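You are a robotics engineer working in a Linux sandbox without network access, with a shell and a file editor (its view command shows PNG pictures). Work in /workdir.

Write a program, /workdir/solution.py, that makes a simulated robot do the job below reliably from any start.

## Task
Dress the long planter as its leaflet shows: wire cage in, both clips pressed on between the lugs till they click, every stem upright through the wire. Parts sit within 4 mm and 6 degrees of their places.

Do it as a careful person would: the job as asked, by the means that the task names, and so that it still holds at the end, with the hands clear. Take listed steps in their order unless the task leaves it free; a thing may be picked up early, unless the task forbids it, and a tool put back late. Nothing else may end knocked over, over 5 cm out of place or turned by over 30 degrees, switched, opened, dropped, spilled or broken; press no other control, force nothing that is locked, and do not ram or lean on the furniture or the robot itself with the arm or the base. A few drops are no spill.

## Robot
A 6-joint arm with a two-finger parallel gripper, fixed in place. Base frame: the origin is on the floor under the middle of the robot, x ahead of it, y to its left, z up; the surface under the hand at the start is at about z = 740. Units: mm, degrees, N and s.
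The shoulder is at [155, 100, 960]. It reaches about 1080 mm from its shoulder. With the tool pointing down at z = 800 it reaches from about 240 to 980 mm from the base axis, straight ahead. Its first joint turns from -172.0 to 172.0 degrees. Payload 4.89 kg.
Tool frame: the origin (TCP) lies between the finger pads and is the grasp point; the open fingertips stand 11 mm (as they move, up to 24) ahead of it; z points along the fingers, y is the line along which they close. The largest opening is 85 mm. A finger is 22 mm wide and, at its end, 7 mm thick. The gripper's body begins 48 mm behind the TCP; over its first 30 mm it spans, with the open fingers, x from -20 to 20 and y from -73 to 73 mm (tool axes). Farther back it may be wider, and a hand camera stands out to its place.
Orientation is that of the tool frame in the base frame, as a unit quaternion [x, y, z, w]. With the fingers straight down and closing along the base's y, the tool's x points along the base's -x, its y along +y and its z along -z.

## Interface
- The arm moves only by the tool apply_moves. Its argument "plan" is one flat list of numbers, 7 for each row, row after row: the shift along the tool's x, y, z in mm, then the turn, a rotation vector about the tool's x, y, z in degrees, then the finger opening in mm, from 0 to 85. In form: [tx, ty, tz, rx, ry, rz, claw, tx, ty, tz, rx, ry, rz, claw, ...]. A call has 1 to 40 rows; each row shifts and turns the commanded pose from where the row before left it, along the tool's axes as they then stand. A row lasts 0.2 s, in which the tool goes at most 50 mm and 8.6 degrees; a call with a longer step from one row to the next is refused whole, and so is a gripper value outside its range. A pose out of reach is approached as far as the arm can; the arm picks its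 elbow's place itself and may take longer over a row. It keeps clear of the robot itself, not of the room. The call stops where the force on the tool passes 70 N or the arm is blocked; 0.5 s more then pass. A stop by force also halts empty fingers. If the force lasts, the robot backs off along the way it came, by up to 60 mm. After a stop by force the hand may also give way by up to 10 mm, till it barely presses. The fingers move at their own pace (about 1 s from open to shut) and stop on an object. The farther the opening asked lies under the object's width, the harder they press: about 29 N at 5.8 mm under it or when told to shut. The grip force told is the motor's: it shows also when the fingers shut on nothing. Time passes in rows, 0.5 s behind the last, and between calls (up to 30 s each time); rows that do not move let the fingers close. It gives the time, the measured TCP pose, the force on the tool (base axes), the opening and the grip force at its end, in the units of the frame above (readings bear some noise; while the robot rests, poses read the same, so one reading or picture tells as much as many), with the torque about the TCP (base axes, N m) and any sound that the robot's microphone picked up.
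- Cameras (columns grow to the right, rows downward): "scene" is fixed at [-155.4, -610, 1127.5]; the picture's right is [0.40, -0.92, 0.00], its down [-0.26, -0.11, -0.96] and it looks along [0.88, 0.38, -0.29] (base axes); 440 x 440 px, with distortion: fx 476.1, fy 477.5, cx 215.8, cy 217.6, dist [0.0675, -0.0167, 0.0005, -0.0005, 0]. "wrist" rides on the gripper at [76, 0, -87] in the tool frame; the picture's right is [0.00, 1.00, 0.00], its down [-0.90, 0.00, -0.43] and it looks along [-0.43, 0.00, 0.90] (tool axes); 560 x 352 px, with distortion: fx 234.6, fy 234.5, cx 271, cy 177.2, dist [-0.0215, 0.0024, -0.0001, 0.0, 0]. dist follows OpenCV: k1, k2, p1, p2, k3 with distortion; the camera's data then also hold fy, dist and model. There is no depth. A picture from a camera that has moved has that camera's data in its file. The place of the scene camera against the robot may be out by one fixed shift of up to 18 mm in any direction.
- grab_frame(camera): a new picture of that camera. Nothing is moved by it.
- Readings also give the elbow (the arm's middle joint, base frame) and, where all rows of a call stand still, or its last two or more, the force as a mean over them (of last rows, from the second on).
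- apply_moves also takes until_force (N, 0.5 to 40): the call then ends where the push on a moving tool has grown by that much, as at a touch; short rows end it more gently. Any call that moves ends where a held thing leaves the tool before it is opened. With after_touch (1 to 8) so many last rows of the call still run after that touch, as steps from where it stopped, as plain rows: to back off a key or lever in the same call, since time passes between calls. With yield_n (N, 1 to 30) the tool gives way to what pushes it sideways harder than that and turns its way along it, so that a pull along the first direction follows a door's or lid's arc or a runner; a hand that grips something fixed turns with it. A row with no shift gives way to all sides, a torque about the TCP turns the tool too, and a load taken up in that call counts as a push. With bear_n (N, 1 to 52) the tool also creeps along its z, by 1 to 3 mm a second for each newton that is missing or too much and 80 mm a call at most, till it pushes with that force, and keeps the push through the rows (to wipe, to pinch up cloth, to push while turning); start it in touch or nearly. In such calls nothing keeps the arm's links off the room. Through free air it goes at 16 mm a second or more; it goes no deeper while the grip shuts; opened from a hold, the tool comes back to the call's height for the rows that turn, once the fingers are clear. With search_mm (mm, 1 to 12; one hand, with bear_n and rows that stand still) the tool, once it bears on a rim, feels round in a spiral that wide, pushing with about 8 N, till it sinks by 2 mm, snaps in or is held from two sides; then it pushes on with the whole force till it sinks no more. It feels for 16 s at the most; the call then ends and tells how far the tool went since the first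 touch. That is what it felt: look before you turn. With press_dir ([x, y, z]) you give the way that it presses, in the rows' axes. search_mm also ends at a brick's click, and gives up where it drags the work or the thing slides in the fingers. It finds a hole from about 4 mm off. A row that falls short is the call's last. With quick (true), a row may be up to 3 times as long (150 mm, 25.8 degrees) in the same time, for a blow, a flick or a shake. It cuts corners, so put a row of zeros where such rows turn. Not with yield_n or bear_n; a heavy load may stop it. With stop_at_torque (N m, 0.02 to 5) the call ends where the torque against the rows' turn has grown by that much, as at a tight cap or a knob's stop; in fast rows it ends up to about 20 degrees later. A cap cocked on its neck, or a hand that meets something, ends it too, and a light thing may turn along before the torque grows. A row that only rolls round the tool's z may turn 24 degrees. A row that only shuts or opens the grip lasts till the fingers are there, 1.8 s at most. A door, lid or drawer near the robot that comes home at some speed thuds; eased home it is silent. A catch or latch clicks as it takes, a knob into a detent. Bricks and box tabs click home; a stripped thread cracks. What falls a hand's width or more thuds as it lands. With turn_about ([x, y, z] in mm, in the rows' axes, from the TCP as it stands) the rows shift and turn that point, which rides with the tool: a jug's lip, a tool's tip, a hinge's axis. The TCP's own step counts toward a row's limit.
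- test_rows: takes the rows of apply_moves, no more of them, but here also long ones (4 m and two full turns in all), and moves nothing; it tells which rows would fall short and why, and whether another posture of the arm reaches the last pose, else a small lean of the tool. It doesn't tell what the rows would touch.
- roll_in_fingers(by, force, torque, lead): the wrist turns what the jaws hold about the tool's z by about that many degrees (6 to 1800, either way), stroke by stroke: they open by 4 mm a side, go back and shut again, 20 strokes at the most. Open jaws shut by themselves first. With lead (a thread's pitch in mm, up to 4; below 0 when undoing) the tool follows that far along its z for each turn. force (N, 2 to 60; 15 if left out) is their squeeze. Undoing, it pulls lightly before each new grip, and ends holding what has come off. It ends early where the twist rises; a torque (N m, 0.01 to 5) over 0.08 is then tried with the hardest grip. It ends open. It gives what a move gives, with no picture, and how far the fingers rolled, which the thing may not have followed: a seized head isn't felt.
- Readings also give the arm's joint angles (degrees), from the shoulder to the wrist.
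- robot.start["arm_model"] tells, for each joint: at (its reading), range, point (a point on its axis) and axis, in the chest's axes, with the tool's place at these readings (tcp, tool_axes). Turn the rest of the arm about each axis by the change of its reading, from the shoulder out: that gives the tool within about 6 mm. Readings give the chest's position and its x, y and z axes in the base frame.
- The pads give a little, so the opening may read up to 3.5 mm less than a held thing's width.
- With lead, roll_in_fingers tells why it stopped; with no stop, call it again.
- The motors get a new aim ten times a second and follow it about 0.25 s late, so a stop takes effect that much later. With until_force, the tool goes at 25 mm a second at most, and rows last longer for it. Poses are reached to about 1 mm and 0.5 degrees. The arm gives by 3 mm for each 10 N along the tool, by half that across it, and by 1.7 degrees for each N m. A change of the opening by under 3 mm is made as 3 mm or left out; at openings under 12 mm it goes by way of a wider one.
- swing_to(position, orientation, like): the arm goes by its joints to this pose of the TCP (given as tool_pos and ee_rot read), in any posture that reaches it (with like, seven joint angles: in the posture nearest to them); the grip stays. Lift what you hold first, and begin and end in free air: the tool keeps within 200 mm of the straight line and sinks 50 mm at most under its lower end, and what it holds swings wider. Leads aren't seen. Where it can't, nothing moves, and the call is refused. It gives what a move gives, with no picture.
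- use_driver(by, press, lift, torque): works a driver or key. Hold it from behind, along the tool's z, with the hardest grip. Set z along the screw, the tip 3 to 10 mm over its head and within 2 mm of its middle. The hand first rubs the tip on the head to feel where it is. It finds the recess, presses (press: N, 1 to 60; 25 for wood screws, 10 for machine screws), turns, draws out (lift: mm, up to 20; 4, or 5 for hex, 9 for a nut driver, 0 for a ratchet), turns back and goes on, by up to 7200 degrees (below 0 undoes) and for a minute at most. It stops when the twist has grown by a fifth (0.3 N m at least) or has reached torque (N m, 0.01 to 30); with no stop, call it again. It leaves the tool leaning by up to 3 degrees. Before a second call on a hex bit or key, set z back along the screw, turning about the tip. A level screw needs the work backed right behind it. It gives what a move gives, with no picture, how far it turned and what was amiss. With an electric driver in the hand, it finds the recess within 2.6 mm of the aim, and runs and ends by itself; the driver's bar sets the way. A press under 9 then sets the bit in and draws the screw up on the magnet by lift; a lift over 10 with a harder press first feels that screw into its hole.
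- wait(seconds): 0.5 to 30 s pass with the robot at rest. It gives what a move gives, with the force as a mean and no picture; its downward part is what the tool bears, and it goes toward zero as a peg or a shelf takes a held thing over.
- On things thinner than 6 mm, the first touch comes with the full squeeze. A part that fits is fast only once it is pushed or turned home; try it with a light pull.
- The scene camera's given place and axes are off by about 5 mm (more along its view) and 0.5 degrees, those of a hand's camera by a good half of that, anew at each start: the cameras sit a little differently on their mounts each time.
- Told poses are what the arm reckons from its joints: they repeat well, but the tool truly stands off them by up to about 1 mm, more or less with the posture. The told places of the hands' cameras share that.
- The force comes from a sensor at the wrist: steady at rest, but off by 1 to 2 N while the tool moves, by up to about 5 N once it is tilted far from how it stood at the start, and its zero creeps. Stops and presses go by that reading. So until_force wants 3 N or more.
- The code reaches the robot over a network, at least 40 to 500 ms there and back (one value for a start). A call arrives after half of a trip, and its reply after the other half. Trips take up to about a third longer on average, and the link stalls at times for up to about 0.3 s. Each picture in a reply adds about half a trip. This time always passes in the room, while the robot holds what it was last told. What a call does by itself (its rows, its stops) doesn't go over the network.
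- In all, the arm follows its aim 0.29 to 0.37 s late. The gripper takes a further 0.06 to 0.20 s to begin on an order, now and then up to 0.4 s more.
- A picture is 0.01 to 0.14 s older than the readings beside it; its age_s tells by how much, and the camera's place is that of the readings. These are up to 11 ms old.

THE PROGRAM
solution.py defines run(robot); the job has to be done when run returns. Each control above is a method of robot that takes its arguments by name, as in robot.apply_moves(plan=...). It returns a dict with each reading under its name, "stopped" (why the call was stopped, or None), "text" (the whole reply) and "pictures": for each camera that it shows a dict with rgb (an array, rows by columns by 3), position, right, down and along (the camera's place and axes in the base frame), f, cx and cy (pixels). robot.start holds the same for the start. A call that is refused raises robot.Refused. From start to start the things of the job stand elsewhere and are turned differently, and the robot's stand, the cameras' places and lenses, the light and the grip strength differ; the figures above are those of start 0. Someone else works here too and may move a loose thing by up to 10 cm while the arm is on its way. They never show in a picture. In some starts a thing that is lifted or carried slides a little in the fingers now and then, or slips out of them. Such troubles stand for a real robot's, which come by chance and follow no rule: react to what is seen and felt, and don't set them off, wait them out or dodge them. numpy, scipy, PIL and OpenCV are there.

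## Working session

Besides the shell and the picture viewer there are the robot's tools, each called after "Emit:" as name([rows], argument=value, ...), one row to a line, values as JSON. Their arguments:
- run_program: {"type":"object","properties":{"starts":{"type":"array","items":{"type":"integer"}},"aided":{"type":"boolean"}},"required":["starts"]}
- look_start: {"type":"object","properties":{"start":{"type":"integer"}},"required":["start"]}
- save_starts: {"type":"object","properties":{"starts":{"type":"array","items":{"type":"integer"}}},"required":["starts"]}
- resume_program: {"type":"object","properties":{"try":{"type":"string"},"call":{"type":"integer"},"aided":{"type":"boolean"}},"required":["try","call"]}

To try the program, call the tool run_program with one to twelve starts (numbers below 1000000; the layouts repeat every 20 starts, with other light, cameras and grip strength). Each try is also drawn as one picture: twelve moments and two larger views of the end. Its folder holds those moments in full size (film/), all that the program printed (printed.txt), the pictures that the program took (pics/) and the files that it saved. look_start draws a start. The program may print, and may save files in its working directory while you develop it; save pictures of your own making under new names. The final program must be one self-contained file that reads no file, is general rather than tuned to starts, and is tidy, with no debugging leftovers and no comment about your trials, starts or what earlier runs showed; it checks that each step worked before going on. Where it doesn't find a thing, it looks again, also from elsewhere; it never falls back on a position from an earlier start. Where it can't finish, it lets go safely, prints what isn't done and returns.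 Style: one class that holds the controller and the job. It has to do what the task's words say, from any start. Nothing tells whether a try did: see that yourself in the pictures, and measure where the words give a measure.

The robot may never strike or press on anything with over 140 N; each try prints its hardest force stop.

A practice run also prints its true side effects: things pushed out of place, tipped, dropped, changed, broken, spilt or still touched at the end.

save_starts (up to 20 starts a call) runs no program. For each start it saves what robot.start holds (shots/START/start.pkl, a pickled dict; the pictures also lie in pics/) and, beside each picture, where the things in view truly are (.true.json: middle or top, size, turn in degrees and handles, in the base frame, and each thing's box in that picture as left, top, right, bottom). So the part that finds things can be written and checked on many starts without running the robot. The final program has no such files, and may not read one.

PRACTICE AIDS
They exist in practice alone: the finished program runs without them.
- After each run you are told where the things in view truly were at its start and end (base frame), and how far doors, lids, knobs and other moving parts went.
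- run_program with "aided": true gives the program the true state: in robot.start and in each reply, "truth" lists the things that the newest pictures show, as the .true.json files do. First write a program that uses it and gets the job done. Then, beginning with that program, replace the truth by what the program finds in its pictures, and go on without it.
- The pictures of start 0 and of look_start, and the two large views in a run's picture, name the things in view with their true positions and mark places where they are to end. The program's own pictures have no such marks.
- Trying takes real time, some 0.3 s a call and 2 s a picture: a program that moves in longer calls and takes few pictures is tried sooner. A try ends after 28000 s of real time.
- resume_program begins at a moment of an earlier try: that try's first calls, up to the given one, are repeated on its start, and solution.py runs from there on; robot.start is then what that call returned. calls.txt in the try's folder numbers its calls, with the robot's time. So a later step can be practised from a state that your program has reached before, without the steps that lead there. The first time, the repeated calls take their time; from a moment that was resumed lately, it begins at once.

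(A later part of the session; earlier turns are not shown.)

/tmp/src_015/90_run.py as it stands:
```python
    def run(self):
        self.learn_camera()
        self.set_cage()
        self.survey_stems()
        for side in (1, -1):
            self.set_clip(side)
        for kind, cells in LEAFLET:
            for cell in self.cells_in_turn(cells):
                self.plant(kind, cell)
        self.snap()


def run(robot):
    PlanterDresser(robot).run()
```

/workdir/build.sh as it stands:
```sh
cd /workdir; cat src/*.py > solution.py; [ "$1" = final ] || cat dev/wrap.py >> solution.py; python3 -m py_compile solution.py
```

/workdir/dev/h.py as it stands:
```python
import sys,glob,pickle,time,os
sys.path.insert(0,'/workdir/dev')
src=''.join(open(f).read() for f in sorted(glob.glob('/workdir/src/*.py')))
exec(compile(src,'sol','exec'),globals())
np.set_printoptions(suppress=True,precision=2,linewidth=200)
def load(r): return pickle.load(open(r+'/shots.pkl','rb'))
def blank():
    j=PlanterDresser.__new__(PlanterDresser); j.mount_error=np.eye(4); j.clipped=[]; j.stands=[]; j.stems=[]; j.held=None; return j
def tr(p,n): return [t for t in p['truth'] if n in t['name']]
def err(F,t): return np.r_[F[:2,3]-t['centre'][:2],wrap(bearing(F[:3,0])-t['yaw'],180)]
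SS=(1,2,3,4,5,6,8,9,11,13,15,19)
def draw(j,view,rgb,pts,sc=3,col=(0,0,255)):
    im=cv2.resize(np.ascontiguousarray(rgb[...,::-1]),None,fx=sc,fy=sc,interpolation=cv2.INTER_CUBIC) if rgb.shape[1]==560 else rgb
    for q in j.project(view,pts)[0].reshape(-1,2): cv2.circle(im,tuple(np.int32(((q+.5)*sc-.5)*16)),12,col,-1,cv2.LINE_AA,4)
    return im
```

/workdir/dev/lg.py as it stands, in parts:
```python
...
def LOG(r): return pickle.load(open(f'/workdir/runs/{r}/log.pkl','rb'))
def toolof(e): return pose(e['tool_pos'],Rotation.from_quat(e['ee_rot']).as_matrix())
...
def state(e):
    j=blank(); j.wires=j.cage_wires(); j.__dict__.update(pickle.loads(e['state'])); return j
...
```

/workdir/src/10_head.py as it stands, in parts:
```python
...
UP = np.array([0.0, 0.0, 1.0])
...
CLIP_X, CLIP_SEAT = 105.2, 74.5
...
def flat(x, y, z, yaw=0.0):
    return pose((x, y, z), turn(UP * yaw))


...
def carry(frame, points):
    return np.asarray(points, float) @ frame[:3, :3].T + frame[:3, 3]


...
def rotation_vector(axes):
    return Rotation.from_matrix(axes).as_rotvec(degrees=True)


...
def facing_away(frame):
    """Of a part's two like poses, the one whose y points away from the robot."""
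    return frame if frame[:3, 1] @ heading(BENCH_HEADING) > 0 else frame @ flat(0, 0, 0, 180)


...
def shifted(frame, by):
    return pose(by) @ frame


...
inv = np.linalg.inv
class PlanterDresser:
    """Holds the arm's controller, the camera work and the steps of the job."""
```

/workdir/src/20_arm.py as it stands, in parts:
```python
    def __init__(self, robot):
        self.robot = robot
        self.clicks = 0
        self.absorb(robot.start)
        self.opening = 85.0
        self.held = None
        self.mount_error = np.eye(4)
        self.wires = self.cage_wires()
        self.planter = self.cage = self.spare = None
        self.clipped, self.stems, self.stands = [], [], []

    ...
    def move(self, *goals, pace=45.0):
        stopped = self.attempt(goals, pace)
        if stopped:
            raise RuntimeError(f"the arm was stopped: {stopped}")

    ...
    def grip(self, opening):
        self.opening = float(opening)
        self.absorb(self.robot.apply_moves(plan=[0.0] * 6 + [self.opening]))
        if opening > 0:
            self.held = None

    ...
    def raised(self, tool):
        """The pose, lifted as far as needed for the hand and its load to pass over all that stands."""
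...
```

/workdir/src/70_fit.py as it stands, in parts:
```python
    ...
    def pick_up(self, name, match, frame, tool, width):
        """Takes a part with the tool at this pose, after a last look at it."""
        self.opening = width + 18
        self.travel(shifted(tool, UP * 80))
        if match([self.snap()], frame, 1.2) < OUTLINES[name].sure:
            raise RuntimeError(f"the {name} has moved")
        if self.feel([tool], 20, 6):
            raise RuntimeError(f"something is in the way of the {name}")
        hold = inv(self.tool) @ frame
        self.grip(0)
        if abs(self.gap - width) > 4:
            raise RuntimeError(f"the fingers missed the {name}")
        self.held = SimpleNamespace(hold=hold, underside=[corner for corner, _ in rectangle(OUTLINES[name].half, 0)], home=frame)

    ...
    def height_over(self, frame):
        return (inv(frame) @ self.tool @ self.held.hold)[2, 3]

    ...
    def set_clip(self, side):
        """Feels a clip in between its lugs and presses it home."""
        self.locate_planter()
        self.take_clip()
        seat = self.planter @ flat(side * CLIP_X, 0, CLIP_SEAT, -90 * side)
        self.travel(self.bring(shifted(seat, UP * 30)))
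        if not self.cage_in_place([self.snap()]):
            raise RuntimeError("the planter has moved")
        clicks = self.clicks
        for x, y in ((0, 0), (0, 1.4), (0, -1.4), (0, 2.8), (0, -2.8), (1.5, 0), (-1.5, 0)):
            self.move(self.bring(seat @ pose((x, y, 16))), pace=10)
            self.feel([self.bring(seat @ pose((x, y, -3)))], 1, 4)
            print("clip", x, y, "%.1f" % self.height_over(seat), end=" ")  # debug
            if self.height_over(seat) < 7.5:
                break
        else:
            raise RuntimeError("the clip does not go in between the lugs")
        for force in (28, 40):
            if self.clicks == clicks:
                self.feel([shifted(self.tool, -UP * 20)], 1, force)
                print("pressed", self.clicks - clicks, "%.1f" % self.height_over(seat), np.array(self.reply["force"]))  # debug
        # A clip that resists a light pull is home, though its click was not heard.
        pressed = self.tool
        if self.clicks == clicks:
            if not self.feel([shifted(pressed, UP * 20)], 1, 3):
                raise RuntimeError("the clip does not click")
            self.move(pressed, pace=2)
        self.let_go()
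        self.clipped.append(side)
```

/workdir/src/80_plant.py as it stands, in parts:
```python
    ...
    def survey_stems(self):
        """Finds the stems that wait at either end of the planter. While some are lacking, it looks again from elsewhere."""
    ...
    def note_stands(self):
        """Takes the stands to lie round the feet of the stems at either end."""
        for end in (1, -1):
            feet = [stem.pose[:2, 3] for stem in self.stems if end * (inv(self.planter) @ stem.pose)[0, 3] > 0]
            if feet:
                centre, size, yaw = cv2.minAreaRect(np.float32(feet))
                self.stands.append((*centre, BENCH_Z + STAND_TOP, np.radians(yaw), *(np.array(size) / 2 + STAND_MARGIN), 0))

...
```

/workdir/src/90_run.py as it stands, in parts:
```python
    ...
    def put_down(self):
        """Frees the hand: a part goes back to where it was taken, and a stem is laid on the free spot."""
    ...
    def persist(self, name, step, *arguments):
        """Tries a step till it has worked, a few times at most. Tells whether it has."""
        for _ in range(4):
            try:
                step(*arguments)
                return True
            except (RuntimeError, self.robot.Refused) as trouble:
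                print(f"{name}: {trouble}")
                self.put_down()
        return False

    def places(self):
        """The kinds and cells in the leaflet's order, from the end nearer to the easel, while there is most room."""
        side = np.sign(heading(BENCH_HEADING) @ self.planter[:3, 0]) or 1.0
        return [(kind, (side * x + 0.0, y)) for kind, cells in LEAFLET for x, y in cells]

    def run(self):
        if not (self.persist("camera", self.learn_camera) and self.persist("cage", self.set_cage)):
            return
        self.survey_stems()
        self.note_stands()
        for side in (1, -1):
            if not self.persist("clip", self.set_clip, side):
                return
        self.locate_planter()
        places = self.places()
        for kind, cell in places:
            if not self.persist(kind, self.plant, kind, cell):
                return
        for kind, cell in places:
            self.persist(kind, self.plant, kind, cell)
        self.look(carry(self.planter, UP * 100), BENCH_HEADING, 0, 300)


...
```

```bash
cd /workdir && cat > dev/ed.py <<'E'
def sub(p,a,b):
    p='/workdir/src/'+[f for f in __import__('os').listdir('/workdir/src') if f.startswith(str(p))][0]
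    s=open(p).read(); assert s.count(a)==1,(p,a,s.count(a)); open(p,'w').write(s.replace(a,b))
E
grep -n "self.clicks = 0" src/*.py; python3 - <<'E'
exec(open('/workdir/dev/ed.py').read())
sub(20,'self.clicks = 0','self.clicks = self.reaches = 0')
s=open('src/90_run.py').read()
i=s.index('    def run(self):')
s=s[:i]+'''    def take_stock(self):
        self.survey_stems()
        self.note_stands()

    def dress(self):
        """Goes through the leaflet, then over the stems again till none has had to be touched. Gives what is not done."""
        steps = [("finding the cage", self.learn_camera), ("setting the cage in", self.set_cage),
                 ("finding the stems", self.take_stock),
                 ("the first clip", lambda: self.set_clip(1)), ("the second clip", lambda: self.set_clip(-1)),
                 ("finding the planter", self.locate_planter)]
        for index, (name, step) in enumerate(steps):
            if not self.persist(name, step):
                return [name for name, _ in steps[index:]] + ["all stems"]
        for share in (0.85, 0.95, 0.95, 0.95):
            reaches, undone = self.reaches, []
            for kind, cell in self.places():
                name = f"the {kind} stem at {cell[0]:g}, {cell[1]:g}"
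                if not self.persist(name, self.plant, kind, cell, share):
                    undone.append(name)
            if self.reaches == reaches:
                break
        return undone

    def run(self):
        undone = self.dress()
        self.persist("clearing the hand", lambda: self.move(shifted(self.raised(self.tool), UP * 50)))
        print(f"Not done: {'; '.join(undone)}." if undone else "The planter is dressed.")


def run(robot):
    PlanterDresser(robot).run()
'''
open('src/90_run.py','w').write(s)
sub(90,'''                print(f"{name}: {trouble}")
                self.put_down()
''','''                print(f"{name}: {trouble}")
            try:
                self.put_down()
            except (RuntimeError, self.robot.Refused):
                self.grip(self.gap + 15)
''')
E
cat > dev/t21.py <<'E'
exec(open('/workdir/dev/lg.py').read())
for r in sys.argv[1:]:
    L=LOG(r)
    for a,e in zip(L,L[1:]):
        if e['where'].startswith('attempt<feel<set_clip') and e['opts'].get('until_force')==4:
            j=state(e); T=toolof(e); C=T@j.held.hold
            side=np.sign((inv(j.planter)@C)[0,3]); seat=j.planter@flat(side*CLIP_X,0,CLIP_SEAT,-90*side)
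            p=tr(e,'planter')[0]; P=facing_away(flat(*p['centre'][:2],740,p['yaw'])); St=P@flat(side*CLIP_X,0,CLIP_SEAT,-90*side)
            cl=[c for c in tr(e,'clip') if np.linalg.norm(np.array(c['centre'][:2])-C[:2,3])<20]
            print(r,e['n'],int(side),'before',(inv(seat)@toolof(a)@j.held.hold)[:2,3].round(1),'est',(inv(seat)@C)[:3,3].round(1),rotation_vector((inv(seat)@C)[:3,:3]).round(1),'holdy %.1f'%j.held.hold[1,3],'F',(np.array(e['force'])@seat[:3,:3]).round(),'true-est clip',[(np.array(c['centre'])-carry(C,UP*16.5))@seat[:3,:3] for c in cl],'planter',((P-j.planter)[:3,3]@seat[:3,:3])[:2].round(1))
E
python3 dev/t21.py 019_start0 019_start4 019_start8 019_start15 016_start0 016_start3 016_start6 016_start8 | sed 's/array//g; s/_start/_/'
```

```text
src/20_arm.py:3:        self.clicks = 0
019_0 59 1 before [-0.4 -0.3] est [-0.6 -0.1  5.2] [-0.2  0.   0.2] holdy 0.3 F [-1. -1. -1.] true-est clip [([ 0.32,  0.94, -0.18])] planter [-0.8  0.8]
019_0 77 -1 before [0.1 0.2] est [-0.2  0.4  8.6] [ 0.1  0.  -0.2] holdy 0.0 F [-0.  0. -0.] true-est clip [] planter [ 0.6 -0.5]
019_0 79 -1 before [-0.   1.3] est [ 0.1  1.1 11.4] [ 0.1  0.  -0.2] holdy 0.0 F [-0. -0.  0.] true-est clip [] planter [ 0.6 -0.5]
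019_0 81 -1 before [-0.1 -0.8] est [-0.4 -1.2  5.3] [-0.4  0.1  0.3] holdy 0.0 F [ 0.  1. -1.] true-est clip [] planter [ 0.6 -0.5]
019_4 59 1 before [-0.  -0.6] est [-0.2 -0.5  9.8] [-0.3  0.2 -0.2] holdy -0.0 F [ 0.  1. -0.] true-est clip [([-0.3 ,  0.34,  0.23])] planter [0.3 0.7]
019_4 61 1 before [0.4 1.4] est [ 0.1  1.2 10.8] [ 0.3 -0.   0.1] holdy -0.0 F [ 0. -0. -1.] true-est clip [([-0.03, -0.34,  0.17])] planter [0.3 0.7]
019_4 63 1 before [ 0.8 -0.7] est [-0.5 -1.1 11.1] [-0.  -0.1 -0.1] holdy -0.0 F [ 0.  1. -1.] true-est clip [([-0.44,  0.21, -0.1 ])] planter [0.3 0.7]
019_4 65 1 before [0.9 2.9] est [ 0.7  2.8 12.9] [-0.2  0.1 -0.1] holdy -0.0 F [0. 0. 0.] true-est clip [([-0.59,  0.22,  0.12])] planter [0.3 0.7]
019_4 67 1 before [ 0.  -2.8] est [ 0.1 -3.  12.6] [-0.  -0.2 -0. ] holdy -0.0 F [-0. -0. -1.] true-est clip [([ 0.23,  0.17, -0.6 ])] planter [0.3 0.7]
019_4 69 1 before [2.1 0.3] est [1.1 0.3 1.3] [-0.1  0.3  0.1] holdy -0.0 F [0. 0. 0.] true-est clip [([-0.27, -0.05, -0.29])] planter [0.3 0.7]
019_4 87 -1 before [-0.1  0.4] est [-0.3 -0.1  1.1] [ 0.1  0.  -0. ] holdy 0.1 F [0. 1. 2.] true-est clip [] planter [-0.5 -0.7]
019_8 71 1 before [0.5 0.1] est [0.8 0.3 7.8] [-0.1 -0.2  0. ] holdy -0.5 F [-0.  0. -0.] true-est clip [([-0.51,  0.2 ,  0.21])] planter [0.3 0.9]
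019_8 73 1 before [-0.3  1. ] est [-0.7  1.1 10.3] [0.2 0.2 0. ] holdy -0.5 F [-0. -1.  1.] true-est clip [([-1.05,  0.54, -0.32])] planter [0.3 0.9]
019_8 75 1 before [ 0.5 -0.7] est [-0.4 -1.  10.1] [-0.1 -0.1 -0.2] holdy -0.5 F [-1.  1.  1.] true-est clip [([-0.99,  0.35, -0.09])] planter [0.3 0.9]
019_8 77 1 before [0.7 2.4] est [ 0.7  1.6 10.8] [ 0.2  0.1 -0.3] holdy -0.5 F [-0. -2.  0.] true-est clip [([-0.21,  0.43,  0.18])] planter [0.3 0.9]
019_8 79 1 before [ 0.1 -1.8] est [-0.7 -1.9 10.6] [-0.1 -0.1  0.3] holdy -0.5 F [-2.  1.  0.] true-est clip [([-0.13,  0.4 ,  0.41])] planter [0.3 0.9]
019_8 81 1 before [ 2.7 -0.1] est [1.1 0.4 3. ] [0.  0.4 0. ] holdy -0.5 F [-0. -1. -1.] true-est clip [([-0.97,  0.1 , -0.  ])] planter [0.3 0.9]
019_8 99 -1 before [-0. -0.] est [0.8 0.3 9.9] [-0.1  0.   0. ] holdy 0.7 F [ 1. -0. -1.] true-est clip [] planter [-0.7 -0.8]
019_8 101 -1 before [-1.3  1.6] est [0.6 0.5 8.8] [-0.  -0.1 -0.1] holdy 0.7 F [ 1. -1. -0.] true-est clip [] planter [-0.7 -0.8]
019_8 103 -1 before [-0.7 -0.3] est [-1.  -0.6  0.4] [-0.1  0.   0. ] holdy 0.7 F [-0. -0.  0.] true-est clip [] planter [-0.7 -0.8]
019_15 59 1 before [-0.   0.5] est [ 0.3  0.4 10. ] [-0.  -0.4  0. ] holdy -0.1 F [-0.  1.  1.] true-est clip [([0.13, 0.28, 0.  ])] planter [0.7 2.2]
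019_15 61 1 before [-0.   0.4] est [0.1 1.4 1. ] [ 0.2  0.2 -0. ] holdy -0.1 F [-1.  1.  2.] true-est clip [([ 0.9 ,  0.04, -0.03])] planter [0.7 2.2]
019_15 79 -1 before [0.2 0.6] est [-0.1 -0.9  1.1] [ 0.3 -0.2 -0.2] holdy -0.4 F [ 0. -1.  2.] true-est clip [] planter [-1.  -2.2]
016_0 59 1 before [-0.3  0. ] est [-0.3 -0.3  1. ] [-0.1 -0.1  0.1] holdy -0.0 F [-1. -0.  0.] true-est clip [([-0.27,  0.26,  0.01])] planter [-0.6  0.7]
016_0 77 -1 before [ 0.2 -0.2] est [ 0.1 -0.4  1.2] [-0.  -0.1  0. ] holdy 0.0 F [ 0. -0.  1.] true-est clip [] planter [ 0.6 -0.5]
016_3 59 1 before [-0.2 -0.2] est [-0.2  0.3  1. ] [ 0.1 -0.3  0. ] holdy 0.3 F [0. 0. 1.] true-est clip [([ 0.09, -1.22, -0.01])] planter [-0.1 -0.1]
016_3 77 -1 before [0.3 0.2] est [0.2 0.1 0.9] [0.1 0.1 0. ] holdy 0.3 F [-0.  0.  1.] true-est clip [] planter [0.1 0.3]
016_6 59 1 before [0.1 0.3] est [ 0.4 -0.1  0.7] [-0.  -0.1 -0.1] holdy -0.5 F [-0.  0.  1.] true-est clip [([-0.36, -0.17,  0.3 ])] planter [0.3 0.3]
016_6 77 -1 before [ 0.2 -0.4] est [ 0.  -0.3  1.3] [ 0.3  0.3 -0.1] holdy -0.3 F [-0.  0.  1.] true-est clip [] planter [-0.3 -0.4]
016_8 76 1 before [ 0.3 -0.1] est [1.  0.  5.6] [-0.1 -0.  -0.2] holdy -0.6 F [-0. -0. -1.] true-est clip [([-0.75,  0.61,  0.41])] planter [0.3 1. ]
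016_8 78 1 before [-0.5  1.1] est [-0.7  1.4  9.6] [-0.  -0.4  0.2] holdy -0.6 F [-0. -0. -1.] true-est clip [([-0.84,  0.34,  0.4 ])] planter [0.3 1. ]
016_8 80 1 before [ 0.6 -1. ] est [ 0.  -0.5 10. ] [0.1 0.2 0.1] holdy -0.6 F [-0. -1. -0.] true-est clip [([-0.6 ,  0.63, -0.02])] planter [0.3 1. ]
016_8 82 1 before [-0.4  2.2] est [0.8 2.  6.2] [-0.2 -0.2  0. ] holdy -0.6 F [-1. -2. -0.] true-est clip [([-0.25,  0.04, -0.18])] planter [0.3 1. ]
016_8 84 1 before [-0.6 -2.5] est [-0.4 -2.5 11.3] [ 0.1 -0.2  0.1] holdy -0.6 F [-0.  0. -0.] true-est clip [([-0.55, -0.18,  0.69])] planter [0.3 1. ]
016_8 86 1 before [ 1.3 -0.3] est [1.2 1.2 0.3] [-0.   0.4 -0.1] holdy -0.6 F [-1. -0.  0.] true-est clip [([-0.19,  0.07,  0.7 ])] planter [0.3 1. ]
016_8 104 -1 before [0.3 0.1] est [-0.1 -0.3  4.5] [0.1 0.1 0.4] holdy 0.0 F [-0. -1.  0.] true-est clip [] planter [-0.5 -0.8]
016_8 106 -1 before [0.8 1.5] est [ 0.8  1.1 14.2] [-0.3 -0.3 -0.1] holdy 0.0 F [ 0. -2. -1.] true-est clip [] planter [-0.5 -0.8]
016_8 108 -1 before [-0.7 -0.4] est [-0.4 -1.   4.6] [ 0.2 -0.1 -0.1] holdy 0.0 F [0. 1. 1.] true-est clip [] planter [-0.5 -0.8]
016_8 110 -1 before [-0.1  1.8] est [-0.2  0.9 15.1] [-0.3  0.2 -0.3] holdy 0.0 F [-0. -2.  0.] true-est clip [] planter [-0.5 -0.8]
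016_8 112 -1 before [ 0.5 -1.6] est [ 0.2 -1.5 14.5] [ 0.1 -0.   0.2] holdy 0.0 F [-1.  2. -0.] true-est clip [] planter [-0.5 -0.8]
016_8 114 -1 before [ 1.  -0.2] est [ 0.6 -0.2 11.3] [0.2 0.1 0.2] holdy 0.0 F [-2.  0.  0.] true-est clip [] planter [-0.5 -0.8]
016_8 116 -1 before [-0.8  0. ] est [-0.6 -0.3  4.6] [-0.2 -0.2 -0.2] holdy 0.0 F [-0. -1.  0.] true-est clip [] planter [-0.5 -0.8]
016_8 135 -1 before [ 0.3 -0.6] est [-0.  -0.7  2.4] [0.1 0.2 0.2] holdy -0.2 F [-1. -1. -1.] true-est clip [] planter [-0.8 -1.1]
```

```bash
cd /workdir && python3 - <<'E'
exec(open('/workdir/dev/ed.py').read())
sub(70,'''        hold = inv(self.tool) @ frame
''','''        hold = inv(self.tool) @ frame
        hold[1, 3] = 0.0
''')
sub(70,'''        for x, y in ((0, 0), (0, 1.4), (0, -1.4), (0, 2.8), (0, -2.8), (1.5, 0), (-1.5, 0)):
''','''        for x, y in sorted(itertools.product((0, 1.2, -1.2, 2.4, -2.4), repeat=2), key=np.linalg.norm)[:21]:
''')
sub(70,'''print("clip", x, y, "%.1f" % self.height_over(seat), end=" ")''','''print("(%g,%g) %.1f" % (x, y, self.height_over(seat)), end=" ")''')
E
sh build.sh
```

```text
(no output)
```

Emit:
run_program(starts=[0,4,8,15], aided=true)

```text
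start 0: the program ran to its end; ended at 224 s after 111 calls; force stops 0; side effects: none; picture: runs/020_start0/film.png
truly, at the start (base frame, mm): long planter middle [653.0, -328.0, 783.0], turned -149.0 degrees; wire cage middle [509.0, -208.0, 790.0], turned -135.0 degrees; tall pink dahlia middle [722.0, -39.0, 845.0], turned -136.0 degrees; tall orange ranunculus middle [767.0, -86.0, 833.0], turned -136.0 degrees; tall orange ranunculus middle [429.0, -480.0, 833.0], turned -137.0 degrees; tall green sprig middle [814.0, -135.0, 845.0], turned -136.0 degrees; tall green sprig middle [476.0, -530.0, 845.0], turned -137.0 degrees; short white ranunculus middle [785.0, -189.0, 819.0], turned -136.0 degrees; short white ranunculus middle [533.0, -502.0, 819.0], turned -137.0 degrees; short white ranunculus middle [744.0, -148.0, 819.0], turned -136.0 degrees; short white ranunculus middle [493.0, -459.0, 819.0], turned -137.0 degrees; short red rose middle [704.0, -105.0, 813.0], turned -136.0 degrees; short red rose middle [453.0, -417.0, 813.0], turned -137.0 degrees; short red rose middle [663.0, -64.0, 813.0], turned -136.0 degrees; short red rose middle [414.0, -375.0, 813.0], turned -137.0 degrees; rim clip middle [626.0, -17.0, 756.0], turned -42.0 degrees
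truly, at the end (base frame, mm): long planter middle [653.0, -328.0, 783.0], turned -149.0 degrees; wire cage middle [500.0, -192.0, 790.0], turned -136.0 degrees; tall pink dahlia middle [722.0, -39.0, 845.0], turned -136.0 degrees; tall orange ranunculus middle [767.0, -86.0, 833.0], turned -136.0 degrees; tall orange ranunculus middle [429.0, -480.0, 833.0], turned -137.0 degrees; tall green sprig middle [814.0, -135.0, 845.0], turned -136.0 degrees; tall green sprig middle [476.0, -530.0, 845.0], turned -137.0 degrees; short white ranunculus middle [785.0, -189.0, 819.0], turned -136.0 degrees; short white ranunculus middle [533.0, -502.0, 819.0], turned -137.0 degrees; short white ranunculus middle [744.0, -148.0, 819.0], turned -136.0 degrees; short white ranunculus middle [493.0, -459.0, 819.0], turned -137.0 degrees; short red rose middle [704.0, -105.0, 813.0], turned -136.0 degrees; short red rose middle [453.0, -417.0, 813.0], turned -137.0 degrees; short red rose middle [663.0, -64.0, 813.0], turned -136.0 degrees; short red rose middle [414.0, -375.0, 813.0], turned -137.0 degrees; rim clip middle [626.0, -17.0, 756.0], turned -42.0 degrees
find planter 0.67 2.2
find cage 0.38 0.2
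planter 0.59 0.5
cage hold [ 1.4 -3.8 -7.9 11.1  6.4  0.1] 0.30
cage z 77.2
planter 0.56 0.4
cage hold [ -2.8  -0.    4.8  -0.  -10.2   0. ] 0.32
cage z 78.8
planter 0.52 0.6
cage hold [-1.4 -0.1  1.3 -0.1 -1.5 -0.1] 0.30
cage z 68.9
planter 0.58 0.4
cage hold [ 0.4 -0.8  1.  -0.1 -1.8  0.3] 0.31
cage z 77.4
setting the cage in: the cage does not go in
find planter 0.67 0.1
find cage 0.16 9.1
setting the cage in: the cage has moved
find planter 0.68 0.1
find cage 0.17 0.2
planter 0.56 0.1
cage hold [ 1.1 -0.1  0.7 -0.6  0.3 -0. ] 0.25
cage z 72.0
planter 0.61 0.3
cage hold [ 0.1  0.3 -0.2 -1.8  0.2  0. ] 0.27
cage z 71.7
planter 0.58 0.2
cage hold [-0.4 -0.1  0.   0.1 -0.1 -0.1] 0.27
cage z 72.0
planter 0.54 0.4
cage hold [-0.   0.2  0.4 -0.1  0.   0.2] 0.26
cage z 66.7
setting the cage in: the cage does not go in
find planter 0.68 0.1
find cage 0.17 2.8
planter 0.57 0.3
cage hold [ 1.  -0.7  0.  -0.7  0.4 -0.2] 0.26
cage z 71.8
planter 0.52 1.0
cage hold [-0.2  0.5 -0.2 -1.9  0.   0.3] 0.27
cage z 71.4
planter 0.54 0.8
cage hold [-0.  -0.2  0.5  0.8 -0.  -0.1] 0.26
cage z 68.0
planter 0.52 0.5
cage hold [ 0.4  1.4 -0.9 -7.3  0.2 -0.3] 0.23
cage z 72.5
setting the cage in: the cage does not go in
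Not done: setting the cage in; finding the stems; the first clip; the second clip; finding the planter; all stems.

start 4: the program ran to its end; ended at 10940 s after 4795 calls; force stops 0; side effects: none; picture: runs/020_start4/film.png
truly, at the start (base frame, mm): long planter middle [641.0, -329.0, 783.0], turned -150.0 degrees; wire cage middle [518.0, -206.0, 790.0], turned -135.0 degrees; tall pink dahlia middle [754.0, -72.0, 845.0], turned -141.0 degrees; tall orange ranunculus middle [794.0, -122.0, 833.0], turned -141.0 degrees; tall orange ranunculus middle [418.0, -496.0, 833.0], turned -138.0 degrees; tall green sprig middle [836.0, -175.0, 845.0], turned -141.0 degrees; tall green sprig middle [463.0, -546.0, 845.0], turned -138.0 degrees; short white ranunculus middle [802.0, -227.0, 819.0], turned -141.0 degrees; short white ranunculus middle [521.0, -520.0, 819.0], turned -138.0 degrees; short white ranunculus middle [766.0, -181.0, 819.0], turned -141.0 degrees; short white ranunculus middle [483.0, -477.0, 819.0], turned -138.0 degrees; short red rose middle [729.0, -136.0, 813.0], turned -141.0 degrees; short red rose middle [444.0, -433.0, 813.0], turned -138.0 degrees; short red rose middle [693.0, -90.0, 813.0], turned -141.0 degrees; short red rose middle [405.0, -390.0, 813.0], turned -138.0 degrees; rim clip middle [651.0, -35.0, 756.0], turned -36.0 degrees
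truly, at the end (base frame, mm): long planter middle [641.0, -329.0, 783.0], turned -150.0 degrees; wire cage middle [642.0, -330.0, 796.0], turned -150.0 degrees; tall pink dahlia middle [496.0, -229.0, 754.0], turned 143.0 degrees; tall orange ranunculus middle [677.0, -301.0, 833.0], turned 141.0 degrees; tall orange ranunculus middle [610.0, -353.0, 833.0], turned -60.0 degrees; tall green sprig middle [714.0, -291.0, 845.0], turned 110.0 degrees; tall green sprig middle [561.0, -376.0, 846.0], turned -60.0 degrees; short white ranunculus middle [607.0, -313.0, 823.0], turned 65.0 degrees; short white ranunculus middle [684.0, -348.0, 818.0], turned -24.0 degrees; short white ranunculus middle [640.0, -371.0, 818.0], turned 12.0 degrees; short white ranunculus middle [645.0, -281.0, 819.0], turned -20.0 degrees; short red rose middle [607.0, -397.0, 813.0], turned -127.0 degrees; short red rose middle [559.0, -330.0, 813.0], turned -84.0 degrees; short red rose middle [722.0, -321.0, 814.0], turned 150.0 degrees; short red rose middle [683.0, -266.0, 813.0], turned -171.0 degrees; rim clip middle [550.0, -382.0, 832.0], turned -150.0 degrees
1.3 [ 0.2  0.  -0.3] [0.23 0.0] room -2 [0.7 0.  4.8] [0.13 0.8] => w 5 [4.  3.8] 8.3 False
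the white stem at -22.5, 39: the stem stands askew
[0.16 0.3] => w 5 [4.4 4. ] 8.5 False
w 45 room -4 pre 0.37 gap 14.7
the white stem at -22.5, 39: the fingers missed the stem
[0.13 0.3] => w 5 [ 3.6 -2.6] 6.9 False
w 65 room -6 pre 0.62 gauge 1.5 [-0.7  1.  -0. ] [0.28 0.4] room 4 [0.9 0.  1.3] [0.15 0.2] => w 5 [ 4.7 -3. ] 7.9 False
the white stem at -22.5, -39: the stem stands askew
[0.13 0.3] => w 5 [ 4.6 -2.6] 7.9 False
w 65 room -7 pre 0.56 gauge 1.5 [-1.8 -0.5 -0.2] [0.28 0.2] room 2 [-0.1  0.3  0.3] [0.14 0.0] => w 4 [ 1.5 -2.6] 4.5 True
[0.16 0.0] => w 5 [1.9 5.8] 8.3 False
the white stem at 22.5, 39: there is no room for the hand
[0.15 0.2] => w 5 [1.6 6.4] 8.7 False
the white stem at 22.5, 39: there is no room for the hand
[0.16 0.2] => w 5 [2.  6.2] 8.5 False
w 45 room -12 the white stem at 22.5, 39: something is in the way of the stem
[0.15 0.1] => w 5 [1.7 6.1] 8.6 False
the white stem at 22.5, 39: there is no room for the hand
stems oowssrrww
stems oowssrrww
the white stem at 22.5, -39: no white stem is to be found
stems oowssrrww
stems oowssrrww
the white stem at 22.5, -39: no white stem is to be found
stems oowssrrww
stems oowssrrww
the white stem at 22.5, -39: no white stem is to be found
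stems oowssrrww
stems oowssrrww
the white stem at 22.5, -39: no white stem is to be found
stems oowssrrww
stems oowssrrww
the red stem at -67.5, 39: no red stem is to be found
stems oowssrrww
stems oowssrrww
the red stem at -67.5, 39: no red stem is to be found
stems oowssrrww
stems oowssrrww
the red stem at -67.5, 39: no red stem is to be found
stems oowssrrww
stems oowssrrww
the red stem at -67.5, 39: no red stem is to be found
[0.14 0.3] => r 5 [2.8 4.1] 7.1 False
r 55 room 8 pre 0.09 gauge 1.6 [-4.   1.  -0.4] [0.20 0.6] room 6 [-0.   0.5  0.1] [0.16 0.3] => r 4 [2.3 0.6] 5.4 True
stems oowssrwwr
stems oowssrwwr
the red stem at -67.5, -39: no red stem is to be found
stems oowssrwwr
stems oowssrwwr
the red stem at -67.5, -39: no red stem is to be found
stems oowssrwwr
stems oowssrwwr
the red stem at -67.5, -39: no red stem is to be found
stems oowssrwwr
stems oowssrwwr
the red stem at -67.5, -39: no red stem is to be found
[0.12 0.3] => r 3 [ 0.4 -1. ] 3.6 True
Not done: the dahlia stem at 0, 0; the orange stem at 45, 0; the white stem at -22.5, 39; the white stem at 22.5, 39; the white stem at 22.5, -39; the red stem at -67.5, 39; the red stem at -67.5, -39.

start 8: the program ran to its end; ended at 27014 s after 11087 calls; force stops 0; side effects: none; picture: runs/020_start8/film.png
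truly, at the start (base frame, mm): long planter middle [628.0, -322.0, 783.0], turned -125.0 degrees; wire cage middle [527.0, -202.0, 790.0], turned -133.0 degrees; tall pink dahlia middle [738.0, -46.0, 845.0], turned -142.0 degrees; tall orange ranunculus middle [778.0, -96.0, 833.0], turned -142.0 degrees; tall orange ranunculus middle [419.0, -496.0, 833.0], turned -138.0 degrees; tall green sprig middle [820.0, -150.0, 845.0], turned -142.0 degrees; tall green sprig middle [465.0, -547.0, 845.0], turned -138.0 degrees; short white ranunculus middle [785.0, -201.0, 819.0], turned -142.0 degrees; short white ranunculus middle [523.0, -520.0, 819.0], turned -138.0 degrees; short white ranunculus middle [749.0, -155.0, 819.0], turned -142.0 degrees; short white ranunculus middle [483.0, -477.0, 819.0], turned -138.0 degrees; short red rose middle [713.0, -110.0, 813.0], turned -142.0 degrees; short red rose middle [444.0, -434.0, 813.0], turned -138.0 degrees; short red rose middle [677.0, -64.0, 813.0], turned -142.0 degrees; short red rose middle [405.0, -391.0, 813.0], turned -138.0 degrees; rim clip middle [650.0, -23.0, 756.0], turned -42.0 degrees
truly, at the end (base frame, mm): long planter middle [628.0, -322.0, 783.0], turned -125.0 degrees; wire cage middle [627.0, -323.0, 796.0], turned -125.0 degrees; tall pink dahlia middle [546.0, -244.0, 794.0], turned 64.0 degrees; tall orange ranunculus middle [598.0, -357.0, 833.0], turned 17.0 degrees; tall orange ranunculus middle [508.0, -212.0, 768.0], turned 137.0 degrees; tall green sprig middle [534.0, -287.0, 810.0], turned -101.0 degrees; tall green sprig middle [682.0, -242.0, 845.0], turned -5.0 degrees; short white ranunculus middle [645.0, -368.0, 819.0], turned 40.0 degrees; short white ranunculus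 middle [449.0, -147.0, 754.0], turned 3.0 degrees; short white ranunculus middle [461.0, -163.0, 749.0], turned -21.0 degrees; short white ranunculus middle [474.0, -198.0, 755.0], turned 8.0 degrees; short red rose middle [617.0, -403.0, 813.0], turned -99.0 degrees; short red rose middle [493.0, -149.0, 752.0], turned -178.0 degrees; short red rose middle [721.0, -239.0, 831.0], turned -26.0 degrees; short red rose middle [523.0, -267.0, 802.0], turned -147.0 degrees; rim clip middle [567.0, -408.0, 830.0], turned -125.0 degrees
is to be found
[0.14 0.9] => s 2 [ 0.5 -1.3] 3.9 True
[0.10 0.7] => w 2 [-2.3  0.3] 5.1 True
stems swo
stems swo
the white stem at 22.5, -39: no white stem is to be found
stems swo
stems swo
the white stem at 22.5, -39: no white stem is to be found
stems swo
stems swo
the white stem at 22.5, -39: no white stem is to be found
stems swo
stems swo
the white stem at 22.5, -39: no white stem is to be found
stems swo
stems swo
the white stem at -22.5, 39: no white stem is to be found
stems swo
stems swo
the white stem at -22.5, 39: no white stem is to be found
stems swo
stems swo
the white stem at -22.5, 39: no white stem is to be found
stems swo
stems swo
the white stem at -22.5, 39: no white stem is to be found
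stems swo
stems swo
the white stem at -22.5, -39: no white stem is to be found
stems swo
stems swo
the white stem at -22.5, -39: no white stem is to be found
stems swo
stems swo
the white stem at -22.5, -39: no white stem is to be found
stems swo
stems swo
the white stem at -22.5, -39: no white stem is to be found
stems swo
stems swo
the red stem at 67.5, 39: no red stem is to be found
stems swo
stems swo
the red stem at 67.5, 39: no red stem is to be found
stems swo
stems swo
the red stem at 67.5, 39: no red stem is to be found
stems swo
stems swo
the red stem at 67.5, 39: no red stem is to be found
stems swo
stems swo
the red stem at -67.5, 39: no red stem is to be found
stems swo
stems swo
the red stem at -67.5, 39: no red stem is to be found
stems swo
stems swo
the red stem at -67.5, 39: no red stem is to be found
stems swo
stems swo
the red stem at -67.5, 39: no red stem is to be found
stems swo
stems swo
the red stem at 67.5, -39: no red stem is to be found
stems swo
stems swo
the red stem at 67.5, -39: no red stem is to be found
stems swo
stems swo
the red stem at 67.5, -39: no red stem is to be found
stems swo
stems swo
the red stem at 67.5, -39: no red stem is to be found
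stems swo
stems swo
the red stem at -67.5, -39: no red stem is to be found
stems swo
stems swo
the red stem at -67.5, -39: no red stem is to be found
stems swo
stems swo
the red stem at -67.5, -39: no red stem is to be found
stems swo
stems swo
the red stem at -67.5, -39: no red stem is to be found
Not done: the dahlia stem at 0, 0; the orange stem at -45, 0; the sprig stem at 90, 0; the white stem at 22.5, -39; the white stem at -22.5, 39; the white stem at -22.5, -39; the red stem at 67.5, 39; the red stem at -67.5, 39; the red stem at 67.5, -39; the red stem at -67.5, -39.

start 15: the program ran to its end; ended at 11550 s after 4788 calls; force stops 0; side effects: fp orange1 on the floor; picture: runs/020_start15/film.png
truly, at the start (base frame, mm): long planter middle [624.0, -302.0, 783.0], turned -130.0 degrees; wire cage middle [518.0, -194.0, 790.0], turned -138.0 degrees; tall pink dahlia middle [734.0, -69.0, 845.0], turned -129.0 degrees; tall orange ranunculus middle [784.0, -109.0, 833.0], turned -129.0 degrees; tall orange ranunculus middle [429.0, -489.0, 833.0], turned -130.0 degrees; tall green sprig middle [837.0, -152.0, 845.0], turned -129.0 degrees; tall green sprig middle [481.0, -533.0, 845.0], turned -130.0 degrees; short white ranunculus middle [814.0, -210.0, 819.0], turned -129.0 degrees; short white ranunculus middle [535.0, -499.0, 819.0], turned -130.0 degrees; short white ranunculus middle [769.0, -173.0, 819.0], turned -129.0 degrees; short white ranunculus middle [490.0, -461.0, 819.0], turned -130.0 degrees; short red rose middle [724.0, -136.0, 813.0], turned -129.0 degrees; short red rose middle [446.0, -424.0, 813.0], turned -130.0 degrees; short red rose middle [679.0, -100.0, 813.0], turned -129.0 degrees; short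 red rose middle [401.0, -387.0, 813.0], turned -130.0 degrees; rim clip middle [655.0, -17.0, 756.0], turned -52.0 degrees
truly, at the end (base frame, mm): long planter middle [626.0, -300.0, 783.0], turned -129.0 degrees; wire cage middle [626.0, -299.0, 796.0], turned -130.0 degrees; tall pink dahlia middle [485.0, -219.0, 762.0], turned -63.0 degrees; tall orange ranunculus middle [477.0, -203.0, 773.0], turned -66.0 degrees; tall green sprig middle [498.0, -199.0, 747.0], turned 135.0 degrees; tall green sprig middle [681.0, -226.0, 846.0], turned -93.0 degrees; short white ranunculus middle [637.0, -343.0, 819.0], turned -171.0 degrees; short white ranunculus middle [667.0, -310.0, 819.0], turned -102.0 degrees; short white ranunculus middle [578.0, -288.0, 819.0], turned 11.0 degrees; short white ranunculus middle [610.0, -262.0, 818.0], turned -32.0 degrees; short red rose middle [531.0, -201.0, 750.0], turned 143.0 degrees; short red rose middle [551.0, -322.0, 813.0], turned -107.0 degrees; short red rose middle [616.0, -374.0, 813.0], turned -69.0 degrees; short red rose middle [702.0, -275.0, 813.0], turned -151.0 degrees; rim clip middle [559.0, -382.0, 831.0], turned -129.0 degrees; rim clip middle [692.0, -219.0, 830.0], turned 50.0 degrees
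to be found
stems wwswwrrr
stems wwswwrrr
the orange stem at 45, 0: no orange stem is to be found
stems wwswwrrr
stems wwswwrrr
the orange stem at -45, 0: no orange stem is to be found
stems wwswwrrr
stems wwswwrrr
the orange stem at -45, 0: no orange stem is to be found
stems wwswwrrr
stems wwswwrrr
the orange stem at -45, 0: no orange stem is to be found
stems wwswwrrr
stems wwswwrrr
the orange stem at -45, 0: no orange stem is to be found
stems wwswwrrr
stems wwswwrrr
the sprig stem at 90, 0: no sprig stem is to be found
stems wwswwrrr
stems wwswwrrr
the sprig stem at 90, 0: no sprig stem is to be found
stems wwswwrrr
stems wwswwrrr
the sprig stem at 90, 0: no sprig stem is to be found
stems wwswwrrr
stems wwswwrrr
the sprig stem at 90, 0: no sprig stem is to be found
[0.22 0.1] => s 5 [-3.6 -4.8] 7.8 False
s 55 room 5 pre 0.19 gauge 1.0 [-1.2 -1.  -0.1] [0.31 0.2] room 12 [-0.1  0.1  0.7] [0.25 0.3] => s 2 [-0.6 -1.8] 2.8 True
[0.18 0.5] => w 2 [ 2.3 -1.2] 1.6 True
[0.16 0.2] => w 5 [-0.6 -5.3] 7.6 False
w 45 room 10 pre 0.73 gauge 1.1 [-1.  -0.5  0.7] [0.29 0.2] room 13 [ 0.1 -0.5  0.5] [0.18 0.3] => w 2 [ 0.6 -2.6] 1.5 True
[0.21 0.2] => w 5 [ 1.5 -4.4] 6.6 False
w 45 room -6 pre 0.71 gauge 1.1 [-17.5  -2.5   0.1] [0.16 2.5] room 2 [-0.6 -1.8 46.5] gauge 1.4 [16.7  0.3  2.6] [0.14 1.7] room -0 [ 0.1 -0.4  0.2] [0.18 1.2] => w 5 [-2.2  2.3] 5.2 True
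[0.17 0.1] => w 5 [ 0.2 -4.5] 7.1 False
w 65 room 5 pre 0.71 gauge 0.9 [-1.2  0.5  1.1] [0.26 0.3] room 5 [-0.4  0.7  0.6] [0.17 0.3] => w 3 [-1.9 -2.3] 5.2 True
[0.20 0.6] => r 5 [-0.5  4. ] 6.5 False
r 55 room 7 pre 0.56 gauge 0.9 [-2.  -1.   0.1] [0.37 0.5] room 6 [0.  0.1 0.7] [0.18 0.2] => r 5 [1.6 3.3] 4.5 True
[0.20 0.2] => r 5 [-2.1  5.4] 8.6 False
r 55 room 10 pre 0.72 gauge 0.8 [-2.8 -0.2  0.2] [0.12 1.5] room 6 [0.3 0.1 0.4] [0.22 1.2] => r 2 [-1.   1.5] 2.5 True
[0.17 0.2] => r 5 [-1.3 -2. ] 6.0 False
r 55 room 10 pre 0.66 gauge 0.9 [-0.5 -0.5  0.5] [0.32 1.2] room 7 [-0.1 -0.2  0.3] [0.17 1.6] => r 3 [ 1.6 -0.9] 2.7 True
stems wswwwrrr
stems wswwwrrr
the red stem at -67.5, -39: no red stem is to be found
stems wswwwrrr
stems wswwwrrr
the red stem at -67.5, -39: no red stem is to be found
stems wswwwrrr
stems wswwwrrr
the red stem at -67.5, -39: no red stem is to be found
stems wswwwrrr
stems wswwwrrr
the red stem at -67.5, -39: no red stem is to be found
Not done: the dahlia stem at 0, 0; the orange stem at 45, 0; the orange stem at -45, 0; the sprig stem at 90, 0; the red stem at -67.5, -39.
```

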